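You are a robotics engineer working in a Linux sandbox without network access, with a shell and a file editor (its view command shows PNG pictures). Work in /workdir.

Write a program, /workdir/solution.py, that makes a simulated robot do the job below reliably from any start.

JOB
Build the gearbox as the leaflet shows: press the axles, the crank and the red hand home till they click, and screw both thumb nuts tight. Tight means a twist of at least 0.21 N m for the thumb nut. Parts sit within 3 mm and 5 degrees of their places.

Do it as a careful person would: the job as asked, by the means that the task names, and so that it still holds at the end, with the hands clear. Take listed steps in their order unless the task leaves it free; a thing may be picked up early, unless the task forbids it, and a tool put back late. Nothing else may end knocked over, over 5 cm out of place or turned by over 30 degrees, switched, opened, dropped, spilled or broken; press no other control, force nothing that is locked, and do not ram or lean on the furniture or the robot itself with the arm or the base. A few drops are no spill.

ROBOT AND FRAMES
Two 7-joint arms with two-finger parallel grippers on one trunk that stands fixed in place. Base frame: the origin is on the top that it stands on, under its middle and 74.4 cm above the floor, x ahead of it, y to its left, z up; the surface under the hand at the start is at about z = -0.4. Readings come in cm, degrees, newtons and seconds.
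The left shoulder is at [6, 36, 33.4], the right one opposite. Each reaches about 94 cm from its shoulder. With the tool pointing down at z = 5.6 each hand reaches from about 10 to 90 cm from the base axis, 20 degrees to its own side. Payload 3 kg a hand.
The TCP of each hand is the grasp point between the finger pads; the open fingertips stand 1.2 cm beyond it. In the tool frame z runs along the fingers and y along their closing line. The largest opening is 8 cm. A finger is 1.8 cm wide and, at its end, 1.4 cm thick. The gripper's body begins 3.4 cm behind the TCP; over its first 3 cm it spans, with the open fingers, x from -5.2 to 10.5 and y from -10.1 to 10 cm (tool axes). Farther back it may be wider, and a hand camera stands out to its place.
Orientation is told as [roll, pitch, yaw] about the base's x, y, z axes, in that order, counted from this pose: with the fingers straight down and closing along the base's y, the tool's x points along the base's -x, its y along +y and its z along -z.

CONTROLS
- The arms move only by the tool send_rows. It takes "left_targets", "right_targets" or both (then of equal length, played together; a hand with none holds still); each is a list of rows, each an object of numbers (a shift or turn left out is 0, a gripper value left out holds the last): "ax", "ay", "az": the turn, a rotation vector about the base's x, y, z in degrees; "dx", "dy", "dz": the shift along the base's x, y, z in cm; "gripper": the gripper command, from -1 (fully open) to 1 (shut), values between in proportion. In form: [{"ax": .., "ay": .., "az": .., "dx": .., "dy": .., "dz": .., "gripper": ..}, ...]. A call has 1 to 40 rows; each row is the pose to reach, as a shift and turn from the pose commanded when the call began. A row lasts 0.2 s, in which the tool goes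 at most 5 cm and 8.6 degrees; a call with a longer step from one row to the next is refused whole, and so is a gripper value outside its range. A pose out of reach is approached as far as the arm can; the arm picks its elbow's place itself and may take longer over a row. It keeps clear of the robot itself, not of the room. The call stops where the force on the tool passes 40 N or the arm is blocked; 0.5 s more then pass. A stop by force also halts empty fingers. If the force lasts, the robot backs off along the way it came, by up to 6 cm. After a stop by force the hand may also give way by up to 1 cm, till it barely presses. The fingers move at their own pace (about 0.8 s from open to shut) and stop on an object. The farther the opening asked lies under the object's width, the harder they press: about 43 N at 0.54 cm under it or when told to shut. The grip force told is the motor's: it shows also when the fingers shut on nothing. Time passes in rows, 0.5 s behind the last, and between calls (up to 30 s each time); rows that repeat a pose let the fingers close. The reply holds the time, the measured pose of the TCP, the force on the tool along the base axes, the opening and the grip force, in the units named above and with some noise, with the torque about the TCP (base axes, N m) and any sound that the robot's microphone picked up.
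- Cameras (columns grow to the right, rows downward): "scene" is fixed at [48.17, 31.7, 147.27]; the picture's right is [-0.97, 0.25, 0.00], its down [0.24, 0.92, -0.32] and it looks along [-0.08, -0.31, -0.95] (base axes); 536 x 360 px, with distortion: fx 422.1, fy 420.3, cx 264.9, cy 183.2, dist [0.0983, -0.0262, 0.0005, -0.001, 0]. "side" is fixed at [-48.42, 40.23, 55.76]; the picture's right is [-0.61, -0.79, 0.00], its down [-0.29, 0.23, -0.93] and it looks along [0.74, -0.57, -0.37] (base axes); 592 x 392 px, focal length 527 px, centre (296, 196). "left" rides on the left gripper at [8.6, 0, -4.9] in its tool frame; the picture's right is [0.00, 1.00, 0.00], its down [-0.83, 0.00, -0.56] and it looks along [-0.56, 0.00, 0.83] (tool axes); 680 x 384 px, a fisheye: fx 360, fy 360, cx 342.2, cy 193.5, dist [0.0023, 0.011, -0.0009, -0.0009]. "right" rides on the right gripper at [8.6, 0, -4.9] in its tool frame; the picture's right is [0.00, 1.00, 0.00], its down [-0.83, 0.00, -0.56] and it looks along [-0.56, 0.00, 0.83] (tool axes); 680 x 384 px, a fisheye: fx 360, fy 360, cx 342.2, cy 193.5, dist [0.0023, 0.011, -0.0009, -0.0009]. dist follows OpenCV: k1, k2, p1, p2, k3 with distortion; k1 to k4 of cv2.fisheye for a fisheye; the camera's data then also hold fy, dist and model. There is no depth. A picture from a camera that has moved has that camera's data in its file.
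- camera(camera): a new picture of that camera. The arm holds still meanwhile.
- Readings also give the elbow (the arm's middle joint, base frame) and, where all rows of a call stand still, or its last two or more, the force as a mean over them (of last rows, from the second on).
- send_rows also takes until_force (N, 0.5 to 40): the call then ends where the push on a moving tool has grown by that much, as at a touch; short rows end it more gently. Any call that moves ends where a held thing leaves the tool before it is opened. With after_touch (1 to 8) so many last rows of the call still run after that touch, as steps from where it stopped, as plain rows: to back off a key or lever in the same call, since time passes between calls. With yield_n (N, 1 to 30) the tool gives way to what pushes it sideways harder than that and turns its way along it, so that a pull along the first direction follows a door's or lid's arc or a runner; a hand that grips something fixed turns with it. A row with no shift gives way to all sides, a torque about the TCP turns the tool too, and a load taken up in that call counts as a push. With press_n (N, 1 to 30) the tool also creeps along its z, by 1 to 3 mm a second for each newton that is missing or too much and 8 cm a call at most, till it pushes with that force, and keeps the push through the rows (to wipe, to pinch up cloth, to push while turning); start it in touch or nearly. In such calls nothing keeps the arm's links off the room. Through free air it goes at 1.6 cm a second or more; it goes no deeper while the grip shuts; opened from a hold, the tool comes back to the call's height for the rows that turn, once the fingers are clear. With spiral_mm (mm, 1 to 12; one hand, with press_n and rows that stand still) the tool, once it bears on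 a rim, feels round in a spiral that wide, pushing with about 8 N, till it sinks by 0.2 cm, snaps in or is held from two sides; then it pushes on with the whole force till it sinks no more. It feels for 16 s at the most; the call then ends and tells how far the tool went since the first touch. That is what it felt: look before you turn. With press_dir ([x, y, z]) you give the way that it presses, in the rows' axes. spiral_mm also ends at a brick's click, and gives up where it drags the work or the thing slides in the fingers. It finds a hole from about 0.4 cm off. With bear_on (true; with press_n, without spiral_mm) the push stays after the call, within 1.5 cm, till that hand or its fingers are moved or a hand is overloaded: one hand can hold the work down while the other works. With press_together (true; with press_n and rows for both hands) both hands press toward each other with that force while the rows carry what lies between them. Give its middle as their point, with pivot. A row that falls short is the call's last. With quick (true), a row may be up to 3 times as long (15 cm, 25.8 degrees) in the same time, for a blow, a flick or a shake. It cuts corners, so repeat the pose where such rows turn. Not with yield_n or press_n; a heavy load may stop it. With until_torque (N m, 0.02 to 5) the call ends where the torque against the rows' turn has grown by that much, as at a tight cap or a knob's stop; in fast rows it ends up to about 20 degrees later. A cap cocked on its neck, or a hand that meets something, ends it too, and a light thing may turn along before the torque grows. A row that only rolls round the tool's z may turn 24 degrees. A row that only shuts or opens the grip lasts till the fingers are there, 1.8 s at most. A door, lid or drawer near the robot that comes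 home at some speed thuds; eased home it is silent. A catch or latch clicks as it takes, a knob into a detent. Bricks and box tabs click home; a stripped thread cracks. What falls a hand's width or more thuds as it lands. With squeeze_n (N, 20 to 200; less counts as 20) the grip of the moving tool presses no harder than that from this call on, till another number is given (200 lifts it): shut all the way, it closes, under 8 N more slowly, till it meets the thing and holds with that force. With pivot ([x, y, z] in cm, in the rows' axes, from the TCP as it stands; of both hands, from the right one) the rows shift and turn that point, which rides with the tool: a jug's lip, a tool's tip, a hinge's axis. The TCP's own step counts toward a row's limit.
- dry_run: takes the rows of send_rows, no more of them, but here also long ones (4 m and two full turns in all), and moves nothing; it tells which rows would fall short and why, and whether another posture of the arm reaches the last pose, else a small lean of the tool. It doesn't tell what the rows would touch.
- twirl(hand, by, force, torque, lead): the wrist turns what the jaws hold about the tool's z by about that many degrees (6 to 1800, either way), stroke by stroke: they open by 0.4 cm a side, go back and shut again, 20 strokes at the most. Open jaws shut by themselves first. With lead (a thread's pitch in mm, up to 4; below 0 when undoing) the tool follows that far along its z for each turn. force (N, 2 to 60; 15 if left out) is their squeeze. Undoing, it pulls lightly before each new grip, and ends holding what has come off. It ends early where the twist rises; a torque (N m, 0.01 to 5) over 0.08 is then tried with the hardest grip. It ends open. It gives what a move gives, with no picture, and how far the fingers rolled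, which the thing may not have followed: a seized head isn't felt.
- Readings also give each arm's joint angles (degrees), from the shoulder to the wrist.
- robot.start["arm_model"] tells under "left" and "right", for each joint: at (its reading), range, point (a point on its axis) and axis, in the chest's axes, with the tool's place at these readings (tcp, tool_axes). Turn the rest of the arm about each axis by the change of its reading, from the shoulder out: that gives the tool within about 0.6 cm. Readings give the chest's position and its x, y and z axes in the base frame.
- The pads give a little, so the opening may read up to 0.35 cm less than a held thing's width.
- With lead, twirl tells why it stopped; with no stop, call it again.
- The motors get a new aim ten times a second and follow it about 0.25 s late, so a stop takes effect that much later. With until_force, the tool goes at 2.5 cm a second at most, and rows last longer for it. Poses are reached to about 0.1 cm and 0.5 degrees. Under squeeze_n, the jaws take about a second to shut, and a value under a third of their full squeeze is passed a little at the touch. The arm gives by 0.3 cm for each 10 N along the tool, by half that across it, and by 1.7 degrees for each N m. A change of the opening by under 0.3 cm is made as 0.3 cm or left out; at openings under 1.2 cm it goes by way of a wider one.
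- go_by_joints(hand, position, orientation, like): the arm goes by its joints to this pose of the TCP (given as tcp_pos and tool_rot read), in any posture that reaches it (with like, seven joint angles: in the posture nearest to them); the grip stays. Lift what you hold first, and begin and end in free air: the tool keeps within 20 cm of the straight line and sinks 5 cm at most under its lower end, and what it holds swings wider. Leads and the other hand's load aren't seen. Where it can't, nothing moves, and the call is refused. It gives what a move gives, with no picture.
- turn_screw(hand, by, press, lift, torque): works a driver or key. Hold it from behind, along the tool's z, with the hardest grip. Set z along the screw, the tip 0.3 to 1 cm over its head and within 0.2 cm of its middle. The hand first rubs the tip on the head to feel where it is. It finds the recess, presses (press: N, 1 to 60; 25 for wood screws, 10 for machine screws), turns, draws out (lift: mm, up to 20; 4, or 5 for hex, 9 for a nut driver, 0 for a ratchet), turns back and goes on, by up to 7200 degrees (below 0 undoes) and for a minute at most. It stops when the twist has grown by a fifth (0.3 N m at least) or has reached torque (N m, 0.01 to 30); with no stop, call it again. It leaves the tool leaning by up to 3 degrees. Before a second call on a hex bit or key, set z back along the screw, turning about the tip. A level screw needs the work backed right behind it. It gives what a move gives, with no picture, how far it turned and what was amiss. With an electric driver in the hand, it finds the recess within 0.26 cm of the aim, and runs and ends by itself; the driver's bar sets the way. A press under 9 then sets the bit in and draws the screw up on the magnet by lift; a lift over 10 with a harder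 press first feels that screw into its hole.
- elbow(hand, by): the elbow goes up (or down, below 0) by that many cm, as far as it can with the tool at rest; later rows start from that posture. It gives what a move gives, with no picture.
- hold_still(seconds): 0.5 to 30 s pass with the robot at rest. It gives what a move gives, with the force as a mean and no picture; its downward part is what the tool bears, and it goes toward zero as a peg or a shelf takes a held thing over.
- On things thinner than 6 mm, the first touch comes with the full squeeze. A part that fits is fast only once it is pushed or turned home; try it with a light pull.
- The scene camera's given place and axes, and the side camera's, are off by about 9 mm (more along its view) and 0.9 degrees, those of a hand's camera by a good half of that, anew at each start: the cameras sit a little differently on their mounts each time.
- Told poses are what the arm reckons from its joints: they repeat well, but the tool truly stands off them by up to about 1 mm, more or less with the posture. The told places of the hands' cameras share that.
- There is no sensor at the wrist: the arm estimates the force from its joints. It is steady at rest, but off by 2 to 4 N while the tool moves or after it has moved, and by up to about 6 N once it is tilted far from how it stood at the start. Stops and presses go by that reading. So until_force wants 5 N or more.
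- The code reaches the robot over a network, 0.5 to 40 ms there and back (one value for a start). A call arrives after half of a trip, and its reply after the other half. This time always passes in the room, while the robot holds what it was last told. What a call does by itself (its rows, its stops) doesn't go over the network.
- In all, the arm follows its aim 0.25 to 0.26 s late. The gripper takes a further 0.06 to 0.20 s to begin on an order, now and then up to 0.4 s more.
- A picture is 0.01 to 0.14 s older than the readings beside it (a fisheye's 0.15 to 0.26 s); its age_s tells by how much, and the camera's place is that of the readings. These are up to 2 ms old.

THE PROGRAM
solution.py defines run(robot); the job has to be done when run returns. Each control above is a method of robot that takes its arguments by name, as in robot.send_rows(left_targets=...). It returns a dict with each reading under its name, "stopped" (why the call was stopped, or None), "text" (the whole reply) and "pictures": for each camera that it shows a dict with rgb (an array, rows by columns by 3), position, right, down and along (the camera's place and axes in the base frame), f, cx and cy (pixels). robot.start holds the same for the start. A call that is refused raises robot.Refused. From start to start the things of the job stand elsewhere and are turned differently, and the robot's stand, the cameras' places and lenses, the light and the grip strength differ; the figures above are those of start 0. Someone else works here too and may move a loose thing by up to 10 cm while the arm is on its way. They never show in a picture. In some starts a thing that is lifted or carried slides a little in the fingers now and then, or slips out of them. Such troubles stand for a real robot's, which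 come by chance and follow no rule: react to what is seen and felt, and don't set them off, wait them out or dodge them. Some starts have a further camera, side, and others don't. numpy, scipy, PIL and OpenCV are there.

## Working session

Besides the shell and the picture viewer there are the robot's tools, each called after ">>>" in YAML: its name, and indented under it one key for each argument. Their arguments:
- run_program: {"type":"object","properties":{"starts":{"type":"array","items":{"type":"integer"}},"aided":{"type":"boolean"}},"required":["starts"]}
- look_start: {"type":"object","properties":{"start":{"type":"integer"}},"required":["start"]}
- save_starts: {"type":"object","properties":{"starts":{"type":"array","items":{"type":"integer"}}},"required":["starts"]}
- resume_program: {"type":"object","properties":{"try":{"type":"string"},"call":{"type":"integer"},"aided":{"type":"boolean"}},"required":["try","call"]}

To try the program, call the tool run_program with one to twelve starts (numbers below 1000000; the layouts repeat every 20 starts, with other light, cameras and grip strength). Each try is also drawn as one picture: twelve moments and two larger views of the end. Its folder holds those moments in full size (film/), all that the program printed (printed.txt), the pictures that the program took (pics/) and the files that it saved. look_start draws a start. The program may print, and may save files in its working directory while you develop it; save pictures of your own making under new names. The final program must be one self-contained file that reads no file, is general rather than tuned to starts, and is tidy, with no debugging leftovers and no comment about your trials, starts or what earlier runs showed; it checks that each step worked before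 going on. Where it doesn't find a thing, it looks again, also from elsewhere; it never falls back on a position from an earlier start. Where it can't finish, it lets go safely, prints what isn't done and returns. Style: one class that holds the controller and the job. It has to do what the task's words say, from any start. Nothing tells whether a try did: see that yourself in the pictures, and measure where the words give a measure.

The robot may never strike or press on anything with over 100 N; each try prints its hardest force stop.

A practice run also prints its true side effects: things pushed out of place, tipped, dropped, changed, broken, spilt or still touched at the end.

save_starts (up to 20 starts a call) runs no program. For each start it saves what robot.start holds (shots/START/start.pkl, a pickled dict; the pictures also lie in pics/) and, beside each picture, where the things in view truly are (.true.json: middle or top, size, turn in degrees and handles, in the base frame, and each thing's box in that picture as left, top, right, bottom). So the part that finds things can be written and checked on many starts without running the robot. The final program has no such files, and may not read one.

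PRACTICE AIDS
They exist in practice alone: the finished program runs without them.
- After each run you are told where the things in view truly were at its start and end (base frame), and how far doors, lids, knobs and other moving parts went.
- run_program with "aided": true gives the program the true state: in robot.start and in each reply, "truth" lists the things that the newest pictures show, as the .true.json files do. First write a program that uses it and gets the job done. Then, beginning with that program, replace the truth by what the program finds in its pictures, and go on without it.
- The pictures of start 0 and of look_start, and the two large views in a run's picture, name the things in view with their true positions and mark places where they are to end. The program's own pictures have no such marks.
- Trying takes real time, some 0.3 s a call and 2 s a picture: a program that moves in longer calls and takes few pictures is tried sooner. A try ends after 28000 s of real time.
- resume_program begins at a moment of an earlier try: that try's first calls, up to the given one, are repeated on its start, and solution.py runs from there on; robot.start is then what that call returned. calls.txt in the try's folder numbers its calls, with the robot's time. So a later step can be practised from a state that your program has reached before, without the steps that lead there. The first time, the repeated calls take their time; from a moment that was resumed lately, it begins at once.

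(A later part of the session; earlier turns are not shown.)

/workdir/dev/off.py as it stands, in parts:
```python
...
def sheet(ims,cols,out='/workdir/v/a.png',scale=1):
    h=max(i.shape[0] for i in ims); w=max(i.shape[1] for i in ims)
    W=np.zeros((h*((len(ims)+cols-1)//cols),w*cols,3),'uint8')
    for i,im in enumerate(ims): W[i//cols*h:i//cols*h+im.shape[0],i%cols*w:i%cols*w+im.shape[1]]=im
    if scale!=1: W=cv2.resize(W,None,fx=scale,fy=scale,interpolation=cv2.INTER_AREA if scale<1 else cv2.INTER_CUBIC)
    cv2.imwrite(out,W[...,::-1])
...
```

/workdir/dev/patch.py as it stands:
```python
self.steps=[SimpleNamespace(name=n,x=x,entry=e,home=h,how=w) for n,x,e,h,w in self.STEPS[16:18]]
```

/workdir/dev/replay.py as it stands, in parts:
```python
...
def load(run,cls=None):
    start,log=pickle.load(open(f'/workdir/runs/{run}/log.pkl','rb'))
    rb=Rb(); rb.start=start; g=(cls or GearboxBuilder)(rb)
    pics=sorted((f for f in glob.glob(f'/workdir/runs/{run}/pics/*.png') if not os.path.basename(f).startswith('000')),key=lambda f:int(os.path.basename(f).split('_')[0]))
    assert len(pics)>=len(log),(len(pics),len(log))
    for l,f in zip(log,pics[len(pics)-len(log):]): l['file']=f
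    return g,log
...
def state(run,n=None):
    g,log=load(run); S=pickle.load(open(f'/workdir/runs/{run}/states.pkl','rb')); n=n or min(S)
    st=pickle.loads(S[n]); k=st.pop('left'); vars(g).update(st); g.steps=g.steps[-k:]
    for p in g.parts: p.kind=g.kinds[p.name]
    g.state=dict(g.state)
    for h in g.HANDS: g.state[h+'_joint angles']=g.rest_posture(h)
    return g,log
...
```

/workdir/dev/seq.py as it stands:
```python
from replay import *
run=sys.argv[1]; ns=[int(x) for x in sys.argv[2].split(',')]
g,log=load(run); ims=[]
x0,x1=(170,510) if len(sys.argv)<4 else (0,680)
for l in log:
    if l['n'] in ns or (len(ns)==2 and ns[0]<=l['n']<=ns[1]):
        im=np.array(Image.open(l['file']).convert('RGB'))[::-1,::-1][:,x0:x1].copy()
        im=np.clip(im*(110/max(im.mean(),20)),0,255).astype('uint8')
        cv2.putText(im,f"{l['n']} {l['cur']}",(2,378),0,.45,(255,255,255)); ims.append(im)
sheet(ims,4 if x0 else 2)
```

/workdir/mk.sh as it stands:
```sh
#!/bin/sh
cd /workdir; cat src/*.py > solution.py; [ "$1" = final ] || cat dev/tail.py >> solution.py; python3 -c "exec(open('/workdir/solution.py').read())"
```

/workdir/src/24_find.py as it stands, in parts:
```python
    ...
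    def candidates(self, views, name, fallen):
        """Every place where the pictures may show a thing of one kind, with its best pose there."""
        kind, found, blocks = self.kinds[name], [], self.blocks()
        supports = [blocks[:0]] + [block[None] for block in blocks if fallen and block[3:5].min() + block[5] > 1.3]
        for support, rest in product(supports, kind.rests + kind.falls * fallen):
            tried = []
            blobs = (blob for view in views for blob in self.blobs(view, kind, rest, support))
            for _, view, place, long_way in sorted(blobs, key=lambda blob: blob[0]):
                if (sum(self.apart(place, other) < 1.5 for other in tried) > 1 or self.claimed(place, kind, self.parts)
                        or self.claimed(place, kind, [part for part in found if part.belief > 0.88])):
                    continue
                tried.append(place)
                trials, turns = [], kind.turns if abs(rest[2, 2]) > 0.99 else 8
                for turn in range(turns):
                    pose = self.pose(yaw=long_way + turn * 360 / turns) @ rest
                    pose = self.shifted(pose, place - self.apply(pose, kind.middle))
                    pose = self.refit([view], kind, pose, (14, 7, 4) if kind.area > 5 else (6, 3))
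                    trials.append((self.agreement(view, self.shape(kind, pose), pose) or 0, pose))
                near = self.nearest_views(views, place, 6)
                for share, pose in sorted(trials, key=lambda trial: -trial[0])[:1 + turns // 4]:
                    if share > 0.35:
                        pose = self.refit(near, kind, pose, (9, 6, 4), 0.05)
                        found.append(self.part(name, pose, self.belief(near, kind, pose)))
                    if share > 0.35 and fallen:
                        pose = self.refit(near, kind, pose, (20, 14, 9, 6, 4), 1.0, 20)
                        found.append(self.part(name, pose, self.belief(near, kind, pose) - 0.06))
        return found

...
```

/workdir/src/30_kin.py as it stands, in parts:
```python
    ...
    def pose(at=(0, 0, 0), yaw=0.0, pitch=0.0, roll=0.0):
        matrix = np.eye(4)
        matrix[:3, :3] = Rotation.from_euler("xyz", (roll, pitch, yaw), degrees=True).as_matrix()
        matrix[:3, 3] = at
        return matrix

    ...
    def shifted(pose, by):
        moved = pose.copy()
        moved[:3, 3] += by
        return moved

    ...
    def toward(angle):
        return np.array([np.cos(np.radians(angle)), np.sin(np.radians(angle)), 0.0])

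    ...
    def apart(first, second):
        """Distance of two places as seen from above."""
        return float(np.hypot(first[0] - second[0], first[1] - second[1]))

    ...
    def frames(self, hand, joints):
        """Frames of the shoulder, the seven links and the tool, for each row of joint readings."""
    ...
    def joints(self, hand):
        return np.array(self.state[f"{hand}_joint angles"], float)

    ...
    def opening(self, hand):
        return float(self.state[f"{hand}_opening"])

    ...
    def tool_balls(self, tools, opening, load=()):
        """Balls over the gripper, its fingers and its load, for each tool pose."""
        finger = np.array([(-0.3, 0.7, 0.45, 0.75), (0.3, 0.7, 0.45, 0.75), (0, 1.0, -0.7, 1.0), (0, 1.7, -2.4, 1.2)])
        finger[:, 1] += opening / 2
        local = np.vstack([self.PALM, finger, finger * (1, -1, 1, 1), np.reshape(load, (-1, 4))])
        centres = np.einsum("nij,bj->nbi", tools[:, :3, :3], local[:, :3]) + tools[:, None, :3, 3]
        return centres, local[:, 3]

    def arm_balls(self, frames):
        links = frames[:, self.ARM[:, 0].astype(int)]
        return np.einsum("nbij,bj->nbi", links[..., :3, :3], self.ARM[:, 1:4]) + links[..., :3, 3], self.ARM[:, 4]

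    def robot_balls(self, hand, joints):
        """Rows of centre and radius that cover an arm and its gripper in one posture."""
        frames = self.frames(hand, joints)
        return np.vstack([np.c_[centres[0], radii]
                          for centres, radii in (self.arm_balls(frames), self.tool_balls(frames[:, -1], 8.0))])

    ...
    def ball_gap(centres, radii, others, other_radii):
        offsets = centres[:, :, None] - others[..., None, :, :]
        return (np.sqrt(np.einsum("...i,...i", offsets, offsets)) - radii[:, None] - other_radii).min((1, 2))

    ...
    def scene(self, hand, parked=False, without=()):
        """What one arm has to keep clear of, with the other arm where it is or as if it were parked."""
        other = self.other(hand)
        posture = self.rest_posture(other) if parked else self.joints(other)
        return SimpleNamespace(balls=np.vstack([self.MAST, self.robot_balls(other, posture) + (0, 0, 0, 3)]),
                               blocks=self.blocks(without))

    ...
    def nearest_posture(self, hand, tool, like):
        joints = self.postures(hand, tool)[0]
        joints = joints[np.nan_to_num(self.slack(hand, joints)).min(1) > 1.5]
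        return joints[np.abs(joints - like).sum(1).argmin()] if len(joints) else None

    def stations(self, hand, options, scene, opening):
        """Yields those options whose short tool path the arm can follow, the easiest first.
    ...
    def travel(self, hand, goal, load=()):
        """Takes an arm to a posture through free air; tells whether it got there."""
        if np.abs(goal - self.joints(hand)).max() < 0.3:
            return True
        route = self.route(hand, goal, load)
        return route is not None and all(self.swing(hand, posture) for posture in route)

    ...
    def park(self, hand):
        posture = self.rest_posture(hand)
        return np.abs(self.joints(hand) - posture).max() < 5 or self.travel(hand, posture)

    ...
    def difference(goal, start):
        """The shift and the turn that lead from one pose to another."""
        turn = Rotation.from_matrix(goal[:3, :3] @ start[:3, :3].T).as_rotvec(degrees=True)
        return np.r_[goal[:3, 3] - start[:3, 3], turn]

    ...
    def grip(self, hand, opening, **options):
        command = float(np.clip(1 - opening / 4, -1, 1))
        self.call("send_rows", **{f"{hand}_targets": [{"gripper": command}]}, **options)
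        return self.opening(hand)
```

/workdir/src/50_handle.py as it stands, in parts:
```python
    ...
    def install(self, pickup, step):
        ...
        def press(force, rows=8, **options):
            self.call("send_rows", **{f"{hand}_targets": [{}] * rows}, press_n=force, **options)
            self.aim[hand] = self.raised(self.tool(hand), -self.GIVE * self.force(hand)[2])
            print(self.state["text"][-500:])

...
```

```bash
cd /workdir && grep -E "^ +Tz" runs/031_start25/printed.txt | tail -16; grep -n -i -E "heard|crack" runs/031_start25/printed.txt | head; awk '/#584 l twir/{p=1} /#587 l twir/{p=0} p' runs/031_start25/printed.txt | cut -c1-400; tail -32 runs/031_start25/printed.txt | cut -c1-300 | head -24; cd dev; python3 seq.py 031_start25 573,577,580,583,586,595,683,687
```

```text
      Tz -0.112 [-0.12, -0.11, -0.12, -0.11, -0.1, -0.11]
      Tz -0.15 [-0.17, -0.12, -0.12, -0.16, -0.14, -0.19]
      Tz -0.158 [-0.12, -0.17, -0.18, -0.16]
      Tz -0.148 [-0.07, -0.17, -0.16, -0.19]
      Tz 0.002 [0.09, 0.02, -0.05, -0.05]
      Tz -0.02 [0.07, -0.03, -0.06, -0.06]
      Tz 0.035 [0.05, 0.05, 0.06, -0.02]
      Tz 0.065 [0.15, 0.07, 0.02, 0.02]
      Tz -0.08 [-0.03, -0.08, -0.1, -0.11]
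      Tz -0.095 [-0.04, -0.05, -0.16, -0.13]
      Tz -0.118 [-0.04, -0.12, -0.14, -0.17]
      Tz -0.075 [-0.03, -0.11, -0.07, -0.09]
      Tz -0.128 [-0.05, -0.13, -0.15, -0.18]
      Tz -0.005 [0.1, -0.05, 0.0, -0.07]
      Tz -0.185 [-0.12, -0.16, -0.23, -0.23]
      Tz -0.178 [-0.07, -0.24, -0.14, -0.26]
    #584 l twir {'by': 1800, 'force': 15, 'torque': 0.3, 'lead': 1.25} [30.19  6.94  9.47] [  0.    0.  162.5] F [0.4 0.6 1.3] Tz -0.15 op 4.61 0.1 the twist at the wrist rose to the torque asked for {'fingers rolled': 304.0, 'strokes': 4}
orce: 0.0
right_joint angles: [0.3, -29.9, -0.1, 89.9, 0.1, 130.0, 0.2]
right_elbow: [-2.58, -36.11, 64.89]
chest position: [-0.0, 0.0, 33.42]
chest axes: [[1.0, 0.0, 0.0], [0.0, 1.0, 0.0], [0.0, 0.0, 1.0]]
fingers rolled: 304.0
strokes: 4
stopped: the twist at the wrist rose to the torque asked for 8.633347185896545
    #586 look
      Tz -0.185 [-0.12, -0.16, -0.23, -0.23]
    #677 l send  [30.06  7.04  9.52] [   0.    -0.9 -168.2] F [ 0.6  0.3 -0.2] Tz 0.03 op 2.92 34.6  
      t 1195.5 real 1721 [   3.     4.2   45.1  159.9   -7.3   17.7 -113.2] [-209.  119.]
      Tz -0.178 [-0.07, -0.24, -0.14, -0.26]
    #683 look
time: 1200.8
left_tcp_pos: [30.07, 7.04, 9.51]
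left_tool_rot: [0.0, -0.9, -168.6]
left_ft_force: [1.7, 0.3, -0.2]
left_mean force: [0.87, 0.81, 0.6]
left_wrist_torque: [-0.05, -0.07, -0.24]
left_opening: 2.92
left_finger_force: 34.6
left_joint angles: [2.9, 4.2, 45.1, 159.9, -7.4, 17.7, -113.5]
left_elbow: [13.8, 29.71, 64.5]
right_tcp_pos: [31.63, -35.93, 69.31]
right_tool_rot: [0.1, 10.1, 0.0]
right_ft_force: [0.3, -1.9, -0.3]
right_mean force: [0.33, -1.88, -0.19]
right_wrist_torque: [0.16, -0.15, -0.21]
right_opening: 4.21
right_finger_force: 0.0
right_joint angles: [0.3, -29.9, -0.1, 89.9, 0.1, 130.0, 0.2]
right_elbow: [-2.58, -36.11, 64.89]
```

View /workdir/v/a.png

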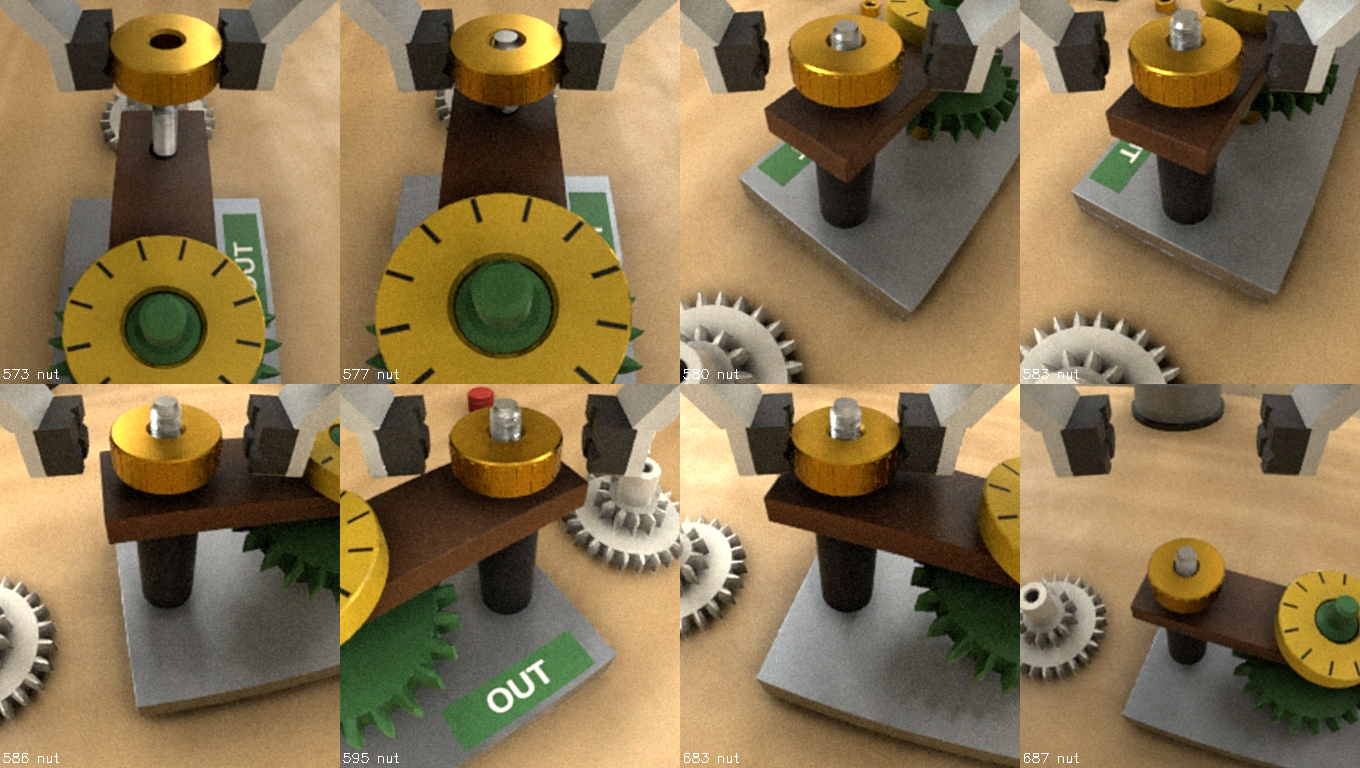

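```bash
cd /workdir && : > dev/patch.py && cat > dev/fresh.py <<'E'
import pickle
self.steps=[]; R=[]
def dry(h,bearing,pitch,z):
    a=self.shoulder[h]*(1,1,0)+self.toward(bearing)*24+(0,0,z); b=a-self.toward(bearing)*16
    T=self.pose(a,bearing+180*(pitch<0),pitch)@self.DOWN
    hi=self.shifted(T,self.toward(bearing)*4+(0,0,13))
    s=next(self.stations(h,[SimpleNamespace(way=[hi],cost=0)],self.scene(h),self.opening(h)),None)
    if not s or not self.travel(h,s.joints): print('no station',bearing,pitch); return
    P=[T]+[self.shifted(T,(b-a)*(k+40)/78) for k in range(39)]
    rows=[dict(zip(("dx","dy","dz","ax","ay","az"),self.difference(p,self.aim[h]).tolist())) for p in P]
    r=self.robot.dry_run(**{h+'_targets':rows}); print('DRY',h,bearing,pitch,r['text'][r['text'].find('('):][:200])
    R.append((h,P,self.joints(h),bearing,pitch,{k:v for k,v in r.items() if k!='pictures'}))
self.park('right'); self.grip('left',2.6)
for bearing in (-135,-110,-90,-70,-50,-25,0,25,50,90):
    for pitch in (20,35,50,62,-24): dry('left',bearing,pitch,1.)
    dry('left',bearing,45,5.); dry('left',bearing,45,10.)
pickle.dump(R,open('dry.pkl','wb'))
E
./mk.sh
```

```text
(no output)
```

>>> run_program:
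  starts: [31]
  aided: true

```text
start 31: the program ran to its end; ended at 231 s after 169 calls; force stops 0; side effects: none; picture: runs/032_start31/film.png
truly, at the start (base frame, cm): gearbox base middle [25.1, 24.3, 5.1], turned -130.0 degrees; short brass collar middle [13.3, 28.0, 0.2], turned -107.0 degrees; short brass collar middle [8.2, 18.9, 0.2], turned -35.0 degrees; medium brass collar middle [-10.7, -11.3, 0.8], turned -155.0 degrees; tall brass collar middle [6.3, 14.0, 1.3], turned -20.0 degrees; input pinion middle [45.1, 62.5, 3.2], turned -134.0 degrees; double gear middle [11.8, 1.9, 1.9], turned -37.0 degrees; double gear middle [23.9, 47.8, 1.3], turned -88.0 degrees; output gear middle [9.5, -12.1, 2.4], turned 30.0 degrees; pillar sleeve middle [44.8, 52.6, 2.4], turned -64.0 degrees; pillar sleeve middle [-0.3, -14.6, 2.4], turned -143.0 degrees; wooden bridge middle [39.8, 15.0, 0.2], turned -116.0 degrees; scale ring middle [38.2, -15.3, 0.2], turned -145.0 degrees; steel axle middle [51.6, 45.9, 4.1], turned 127.0 degrees; steel axle middle [48.5, 43.5, 4.1], turned 127.0 degrees; steel axle middle [45.3, 41.1, 4.1], turned 127.0 degrees
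truly, at the end (base frame, cm): gearbox base middle [25.1, 24.3, 5.1], turned -130.0 degrees; short brass collar middle [13.3, 28.0, 0.2], turned -107.0 degrees; short brass collar middle [8.2, 18.9, 0.2], turned -35.0 degrees; medium brass collar middle [-10.7, -11.3, 0.8], turned -155.0 degrees; tall brass collar middle [6.3, 14.0, 1.3], turned -20.0 degrees; input pinion middle [45.1, 62.5, 3.2], turned -134.0 degrees; double gear middle [11.8, 1.9, 1.9], turned -37.0 degrees; double gear middle [23.9, 47.8, 1.3], turned -88.0 degrees; output gear middle [9.5, -12.1, 2.4], turned 30.0 degrees; pillar sleeve middle [44.8, 52.6, 2.4], turned -64.0 degrees; pillar sleeve middle [-0.3, -14.6, 2.4], turned -143.0 degrees; wooden bridge middle [39.8, 15.0, 0.2], turned -116.0 degrees; scale ring middle [38.2, -15.3, 0.2], turned -145.0 degrees; steel axle middle [51.6, 45.9, 4.1], turned 127.0 degrees; steel axle middle [48.5, 43.5, 4.1], turned 127.0 degrees; steel axle middle [45.3, 41.1, 4.1], turned 127.0 degrees
```

>>> save_starts:
  starts: [60,61,62,63,64,65,66,67,68,70,71,72,73,74,75,76,77,78,79,81]

```text
shots/60: start.pkl, pics/000_scene.true.json, pics/000_right.true.json, pics/000_left.true.json, pics/000_side.true.json
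shots/61: start.pkl, pics/000_scene.true.json, pics/000_right.true.json, pics/000_left.true.json, pics/000_side.true.json
shots/62: start.pkl, pics/000_scene.true.json, pics/000_right.true.json, pics/000_left.true.json, pics/000_side.true.json
shots/63: start.pkl, pics/000_scene.true.json, pics/000_right.true.json, pics/000_left.true.json, pics/000_side.true.json
shots/64: start.pkl, pics/000_scene.true.json, pics/000_right.true.json, pics/000_left.true.json, pics/000_side.true.json
shots/65: start.pkl, pics/000_scene.true.json, pics/000_right.true.json, pics/000_left.true.json, pics/000_side.true.json
shots/66: start.pkl, pics/000_scene.true.json, pics/000_right.true.json, pics/000_left.true.json, pics/000_side.true.json
shots/67: start.pkl, pics/000_scene.true.json, pics/000_right.true.json, pics/000_left.true.json, pics/000_side.true.json
shots/68: start.pkl, pics/000_scene.true.json, pics/000_right.true.json, pics/000_left.true.json, pics/000_side.true.json
shots/70: start.pkl, pics/000_scene.true.json, pics/000_right.true.json, pics/000_left.true.json, pics/000_side.true.json
shots/71: start.pkl, pics/000_scene.true.json, pics/000_right.true.json, pics/000_left.true.json, pics/000_side.true.json
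shots/72: start.pkl, pics/000_scene.true.json, pics/000_right.true.json, pics/000_left.true.json, pics/000_side.true.json
shots/73: start.pkl, pics/000_scene.true.json, pics/000_right.true.json, pics/000_left.true.json, pics/000_side.true.json
shots/74: start.pkl, pics/000_scene.true.json, pics/000_right.true.json, pics/000_left.true.json, pics/000_side.true.json
shots/75: start.pkl, pics/000_scene.true.json, pics/000_right.true.json, pics/000_left.true.json, pics/000_side.true.json
shots/76: start.pkl, pics/000_scene.true.json, pics/000_right.true.json, pics/000_left.true.json, pics/000_side.true.json
shots/77: start.pkl, pics/000_scene.true.json, pics/000_right.true.json, pics/000_left.true.json, pics/000_side.true.json
shots/78: start.pkl, pics/000_scene.true.json, pics/000_right.true.json, pics/000_left.true.json, pics/000_side.true.json
shots/79: start.pkl, pics/000_scene.true.json, pics/000_right.true.json, pics/000_left.true.json, pics/000_side.true.json
shots/81: start.pkl, pics/000_scene.true.json, pics/000_right.true.json, pics/000_left.true.json, pics/000_side.true.json
```

```bash
cd /workdir/dev && python3 - <<'E'
import json,glob
def base(s):
    for f in glob.glob(f'/workdir/shots/{s}/pics/*.true.json'):
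        d=json.load(open(f)); d=d if isinstance(d,list) else d.get('things',d)
        for t in d:
            if t['name']=='gearbox base': return [round(x) for x in t['centre'][:2]]
for s in list(range(60,80))+[81]:
    if s!=69: print(s,base(s%20),base(s),end=' | ')
E
cat > t_dry2.py <<'E'
from why import *
import re
g,log=load('032_start31'); g.walls=np.array([[1,0,-500.]]); g.margin[:]=99
for h,P,J,b,pi,r in pickle.load(open('/workdir/runs/032_start31/dry.pkl','rb')):
    m=re.search(r'\(row (\d+): ([^;]*)',r['text']); k=int(m[1])-2 if m else 39; k=max(k,0)
    j=J
    for p in P[:k+1]:
        n=g.nearest_posture(h,p,j); j=n if n is not None else j
    fr=g.frames(h,j); a=g.arm_balls(fr); t=g.tool_balls(np.array([P[k]]),2.6); ob=g.robot_balls(h,j); L=g.ARM[:,0]
    gap=lambda x,B: g.ball_gap(*x,B[:,:3],B[:,3])[0]
    print(b,pi,P[k][2,3],'r %.1f'%g.apart(P[k][:3,3],g.shoulder[h]),(m[2] if m else 'free')[-22:],'l0 %.1f l12 %.1f wr %.1f'%(gap(t,ob[:2]),gap(t,ob[2:11]),gap((a[0][:,L>=5],a[1][L>=5]),ob[:11])),j[[1,3,5]].round())
E
echo; python3 t_dry2.py; grep "no station" ../runs/032_start31/printed.txt | tr '\n' ' '
```

```text
60 [26, -19] [26, -19] | 61 [28, 33] [28, 33] | 62 [27, -31] [26, -21] | 63 [31, 16] [31, 16] | 64 [30, 17] [30, 17] | 65 [32, 21] [32, 21] | 66 [20, 12] [20, 12] | 67 [29, 21] [29, 21] | 68 [30, 23] [30, 23] | 70 [31, 8] [31, 9] | 71 [26, 17] [26, 17] | 72 [32, 24] [32, 24] | 73 [19, 6] [19, 6] | 74 [16, 2] [16, 2] | 75 [26, 14] [26, 14] | 76 [29, 1] [25, 6] | 77 [30, 11] [30, 11] | 78 [28, -10] [28, -10] | 79 [31, 4] [31, 4] | 81 [28, 33] [28, 33] | 
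-70 20 1.0 r 24.0  meet the robot's body l0 6.5 l12 8.4 wr 11.3 [ 14. 168.  18.]
-70 35 1.0 r 15.2  meet the robot's body l0 1.2 l12 2.0 wr 8.8 [ 14. 172.  29.]
-70 50 1.0 r 12.7  meet the robot's body l0 1.8 l12 2.0 wr 9.8 [ 20. 166.  44.]
-70 62 1.0 r 10.5  meet the robot's body l0 0.8 l12 2.1 wr 8.7 [ 27. 161.  54.]
-70 -24 1.0 r 24.0  meet the robot's body l0 12.1 l12 14.2 wr 12.1 [ 15. 165.  24.]
-70 45 5.0 r 13.1  meet the robot's body l0 2.7 l12 1.0 wr 10.1 [  6. 171.  47.]
-70 45 10.0 r 11.7  meet the robot's body l0 2.3 l12 1.0 wr 0.6 [-42. 172.  76.]
-50 20 1.0 r 24.0  meet the robot's body l0 6.8 l12 8.4 wr 11.3 [ 14. 168.  18.]
-50 35 1.0 r 15.4  meet the robot's body l0 1.6 l12 2.1 wr 8.9 [ 14. 172.  29.]
-50 50 1.0 r 12.7  meet the robot's body l0 2.1 l12 2.0 wr 10.1 [ 20. 166.  44.]
-50 62 1.0 r 10.5  meet the robot's body l0 1.1 l12 2.1 wr 9.0 [ 27. 161.  54.]
-50 -24 1.0 r 24.0  meet the robot's body l0 12.4 l12 14.2 wr 12.1 [ 15. 165.  24.]
-50 45 5.0 r 13.1  meet the robot's body l0 3.0 l12 1.0 wr 10.1 [  6. 171.  47.]
-50 45 10.0 r 11.7  meet the robot's body l0 2.6 l12 1.0 wr 0.6 [-42. 172.  76.]
-25 20 1.0 r 24.0  meet the robot's body l0 7.1 l12 8.4 wr 11.3 [ 14. 168.  18.]
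-25 35 1.0 r 15.2  meet the robot's body l0 1.7 l12 2.0 wr 8.8 [ 14. 172.  29.]
-25 50 1.0 r 12.7  meet the robot's body l0 2.3 l12 2.0 wr 10.3 [ 20. 166.  44.]
-25 62 1.0 r 10.5  meet the robot's body l0 1.4 l12 2.1 wr 9.3 [ 27. 161.  54.]
-25 -24 1.0 r 24.0 (1 is at the shoulder) l0 12.7 l12 14.2 wr 12.1 [ 15. 165.  24.]
-25 45 5.0 r 13.1  meet the robot's body l0 3.3 l12 1.0 wr 10.1 [  6. 171.  47.]
-25 45 10.0 r 11.7  meet the robot's body l0 2.9 l12 1.0 wr 4.0 [-42. 172.  76.]
0 20 1.0 r 24.0  meet the robot's body l0 7.1 l12 8.4 wr 11.3 [ 14. 168.  18.]
0 35 1.0 r 15.0  meet the robot's body l0 1.6 l12 1.8 wr 8.6 [ 14. 172.  29.]
0 50 1.0 r 12.3  meet the robot's body l0 2.0 l12 1.6 wr 10.0 [ 20. 166.  43.]
0 62 1.0 r 10.3  meet the robot's body l0 1.3 l12 1.9 wr 9.2 [ 27. 161.  54.]
0 -24 1.0 r 24.0 (1 is at the shoulder) l0 12.7 l12 14.2 wr 12.1 [ 15. 165.  24.]
0 45 5.0 r 12.9  meet the robot's body l0 3.3 l12 0.8 wr 9.9 [  6. 172.  47.]
0 45 10.0 r 11.5  meet the robot's body l0 2.8 l12 0.8 wr 0.0 [-50. 172.  82.]
25 20 1.0 r 24.0  meet the robot's body l0 7.1 l12 8.4 wr 11.3 [ 14. 168.  18.]
25 35 1.0 r 14.8  meet the robot's body l0 1.3 l12 1.6 wr 8.5 [ 15. 172.  29.]
25 50 1.0 r 12.1  meet the robot's body l0 1.8 l12 1.4 wr 9.7 [ 20. 167.  43.]
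25 62 1.0 r 9.8  meet the robot's body l0 0.8 l12 1.5 wr 8.7 [ 27. 162.  53.]
25 -24 1.0 r 24.0 (1 is at the shoulder) l0 12.7 l12 14.2 wr 12.1 [ 15. 165.  24.]
25 45 5.0 r 12.5  meet the robot's body l0 2.7 l12 0.4 wr 9.7 [  6. 172.  47.]
25 45 10.0 r 11.3  meet the robot's body l0 2.5 l12 0.7 wr -0.1 [-50. 172.  82.]
50 20 1.0 r 24.0  meet the robot's body l0 6.8 l12 8.4 wr 11.3 [ 14. 168.  18.]
50 35 1.0 r 14.4  meet the robot's body l0 0.7 l12 1.2 wr 3.9 [ 18. 172.  32.]
50 50 1.0 r 11.7  meet the robot's body l0 1.2 l12 1.1 wr 9.0 [ 20. 167.  43.]
50 62 1.0 r 9.4  meet the robot's body l0 0.1 l12 1.1 wr 8.0 [ 27. 162.  53.]
50 -24 1.0 r 24.0 (1 is at the shoulder) l0 12.4 l12 14.2 wr 12.1 [ 15. 165.  24.]
50 45 5.0 r 12.3  meet the robot's body l0 2.2 l12 0.2 wr 3.8 [ 10. 172.  48.]
50 45 10.0 r 10.9  meet the robot's body l0 1.8 l12 0.3 wr 4.3 [-60. 172.  90.]
90 20 1.0 r 24.0  meet the robot's body l0 6.2 l12 8.4 wr 11.3 [ 14. 168.  18.]
90 35 1.0 r 13.7  meet the robot's body l0 -0.3 l12 0.6 wr 2.5 [ 20. 172.  33.]
90 50 1.0 r 11.3  meet the robot's body l0 0.4 l12 0.7 wr 8.0 [ 20. 168.  42.]
90 62 1.0 r 9.0  meet the robot's body l0 -0.8 l12 0.7 wr 7.0 [ 27. 163.  52.]
90 -24 1.0 r 24.0 (1 is at the shoulder) l0 11.8 l12 14.2 wr 12.1 [ 15. 165.  24.]
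90 45 5.0 r 11.7  meet the robot's body l0 1.0 l12 -0.4 wr 1.6 [ 18. 172.  51.]
90 45 10.0 r 10.3  meet the robot's body l0 0.7 l12 -0.4 wr -1.1 [-72. 172.  99.]
no station -135 20 no station -135 35 no station -135 50 no station -135 62 no station -135 -24 no station -135 45 no station -135 45 no station -110 20 no station -110 35 no station -110 50 no station -110 62 no station -110 -24 no station -110 45 no station -110 45 no station -90 20 no station -90 35 no station -90 50 no station -90 62 no station -90 -24 no station -90 45 no station -90 45 
```

View /workdir/shots/71/pics/000_scene.png

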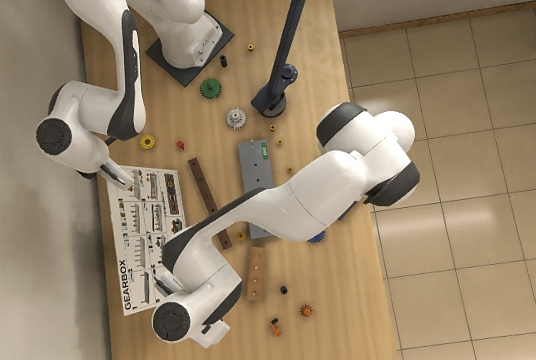

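```bash
cd /workdir/dev && python3 - <<'E'
import pickle
R=pickle.load(open('/workdir/runs/032_start31/dry.pkl','rb'))
print({k:str(v)[:100] for k,v in R[1][-1].items()})
print([r[-1] for r in pickle.load(open('/workdir/runs/030_start22/dry.pkl','rb')) if 'fall short' not in r[-1]['text']][0])
E
grep -n -B6 -A3 "blocked" ../runs/029_start57/printed.txt | cut -c1-200 | head -30; python3 - <<'E'
from replay import *
ims=[]
for run in ('029_start57','028_start35','028_start39'):
    g,log=state(run)
    im=np.dstack([g.wood*120+60*(g.margin<0),g.wood*90,200*(g.margin<0)]).astype('uint8')
    for p in g.parts: cv2.circle(im,(int(p.pose[1,3]+130),int(p.pose[0,3]+130)),1,(255,255,255) if p.name!='crank' else (255,0,0),-1)
    cv2.polylines(im,[(g.free[:,::-1]+130).astype(np.int32)],True,(0,255,0))
    if '57' in run: cv2.circle(im,(130-18,186),2,(255,0,255),-1)
    ims.append(cv2.resize(im[100:230,20:240][::-1,::-1],None,fx=2.4,fy=2.4,interpolation=0))
ims+=[np.array(Image.open(f'/workdir/runs/{r}/pics/000_scene.png').convert('RGB')) if os.path.exists(f'/workdir/runs/{r}/pics/000_scene.png') else np.array(Image.open(f'/workdir/shots/{int(r[9:])%20}/pics/000_scene.png').convert('RGB')) for r in ('029_start57','028_start35','028_start39')]
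sheet(ims,3)
E
```

```text
{'stopped': 'None', 'text': 'left hand would fall short: row 6, 7, 8, 9, 10, 11, 12, 13, 14, 15, 16, 17, 18, 19, 20, 21, 22, 23, ', 'left hand would fall short': 'row 6, 7, 8, 9, 10, 11, 12, 13, 14, 15, 16, 17, 18, 19, 20, 21, 22, 23, 24, 25, 26, 27, 28, 29, 30, ', 'truth': "[{'name': 'gearbox base', 'centre': [25.1, 24.3, 5.1], 'size': [33.0, 10.0, 10.8], 'yaw': -130.0, 't"}
{'stopped': None, 'text': 'every row is in reach', 'every row is in reach': '', 'truth': [{'name': 'gearbox base', 'centre': [25.9, -21.2, 4.8], 'size': [33.0, 10.0, 10.8], 'yaw': -109.0, 'tilt': 0, 'foot_top_z': [-0.6, 10.2]}, {'name': 'short brass collar', 'centre': [43.5, -35.8, -0.1], 'size': [1.8, 1.8, 1.0], 'yaw': 85.0, 'tilt': 0, 'foot_top_z': [-0.6, 0.4]}, {'name': 'short brass collar', 'centre': [58.2, -42.9, -0.1], 'size': [1.8, 1.8, 1.0], 'yaw': 158.0, 'tilt': 0, 'foot_top_z': [-0.6, 0.4]}, {'name': 'medium brass collar', 'centre': [44.3, -31.5, 0.4], 'size': [1.8, 1.8, 2.1], 'yaw': 14.0, 'tilt': 0, 'foot_top_z': [-0.6, 1.5]}, {'name': 'tall brass collar', 'centre': [32.0, -52.7, 1.0], 'size': [1.8, 1.8, 3.2], 'yaw': -60.0, 'tilt': 0, 'foot_top_z': [-0.6, 2.6]}, {'name': 'input pinion', 'centre': [26.1, 9.2, 2.8], 'size': [4.2, 4.2, 6.9], 'yaw': 46.0, 'tilt': 0, 'foot_top_z': [-0.6, 6.3]}, {'name': 'double gear', 'centre': [18.0, -53.2, 1.5], 'size': [7.7, 7.7, 4.3], 'yaw': 48.0, 'tilt': 0, 'foot_top_z': [-0.6, 3.7]}, {'name': 'double gear', 'centre': [46.6, 15.2, 1.0], 'size': [7.7, 7.7, 3.2], 'yaw': 88.0, 'tilt': 0, 'foot_top_z': [-0.6, 2.6]}, {'name': 'output gear', 'centre': [37.8, -66.9, 2.0], 'size': [7.7, 7.7, 5.3], 'yaw': -134.0, 'tilt': 0, 'foot_top_z': [-0.6, 4.7]}, {'name': 'pillar sleeve', 'centre': [51.9, -24.0, 2.0], 'size': [2.2, 2.2, 5.4], 'yaw':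 -114.0, 'tilt': 0, 'foot_top_z': [-0.6, 4.7]}, {'name': 'pillar sleeve', 'centre': [45.9, -46.4, 2.0], 'size': [2.2, 2.2, 5.4], 'yaw': 135.0, 'tilt': 0, 'foot_top_z': [-0.6, 4.7]}, {'name': 'wooden bridge', 'centre': [42.0, -11.9, -0.1], 'size': [33.0, 3.2, 1.0], 'yaw': -91.0, 'tilt': 0, 'foot_top_z': [-0.6, 0.4]}, {'name': 'scale ring', 'centre': [34.1, -44.0, -0.2], 'size': [5.0, 5.0, 0.9], 'yaw': 145.0, 'tilt': 0, 'foot_top_z': [-0.6, 0.3]}, {'name': 'steel axle', 'centre': [16.7, 11.5, 3.7], 'size': [0.8, 0.8, 7.5], 'yaw': -176.0, 'tilt': 0, 'foot_top_z': [0.0, 7.5]}, {'name': 'steel axle', 'centre': [17.0, 7.5, 3.7], 'size': [0.8, 0.8, 7.5], 'yaw': -176.0, 'tilt': 0, 'foot_top_z': [0.0, 7.5]}, {'name': 'steel axle', 'centre': [17.2, 3.5, 3.7], 'size': [0.8, 0.8, 7.5], 'yaw': -176.0, 'tilt': 0, 'foot_top_z': [0.0, 7.5]}]}
133-    #166 r send {'until_force': 12} [ 54.47 -18.78   1.33] [ 0.1  0.  40.4] F [1.3 1.2 1.6] Tz 0.01 op 3.6 0.2  
134-    #167 r send {'squeeze_n': 200} [ 54.47 -18.78   1.33] [ 0.1  0.  40.4] F [1.3 1.4 1.4] Tz 0.02 op 1.72 26.0  
135-    #169 look ([54.4, -18.8, 0.4], -12.0, 0, [-0.1, 0.9])
136-    #170 r send  [ 54.4  -18.76   4.31] [ 0.1  0.  40.4] F [1.4 0.2 0.4] Tz -0.07 op 1.72 26.0  
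137-    #171 r send  [ 54.41 -18.82   8.31] [ 0.1  0.  40.4] F [0.7 0.5 0.6] Tz -0.18 op 1.72 26.2  
138-  picked at [ 54.43 -18.78  -0.05] belief 0.92 held [ 0.04 -0.    1.38]
139:    #172 r go_b  [ 55.93 -18.43  12.12] [ 0.1 43.2 30.3] F [ 2.1 -0.2 -0.4] Tz -0.02 op 1.72 25.7 the arm was blocked {'the right wrist leant on something, up to 11 N': ''}
140-Setback: the arm did not get there
141-    #173 r send  [ 55.95 -18.37  12.17] [ 0.  43.1 30.4] F [ 2.6  0.2 -1.8] Tz -0.01 op 6.02 0.1  {'heard': 'thud'}
142-  pick nut right [47.97 18.53 -0.05] cost 0.06 [52. 43.  0. 94. -0. 44. 34.]
```

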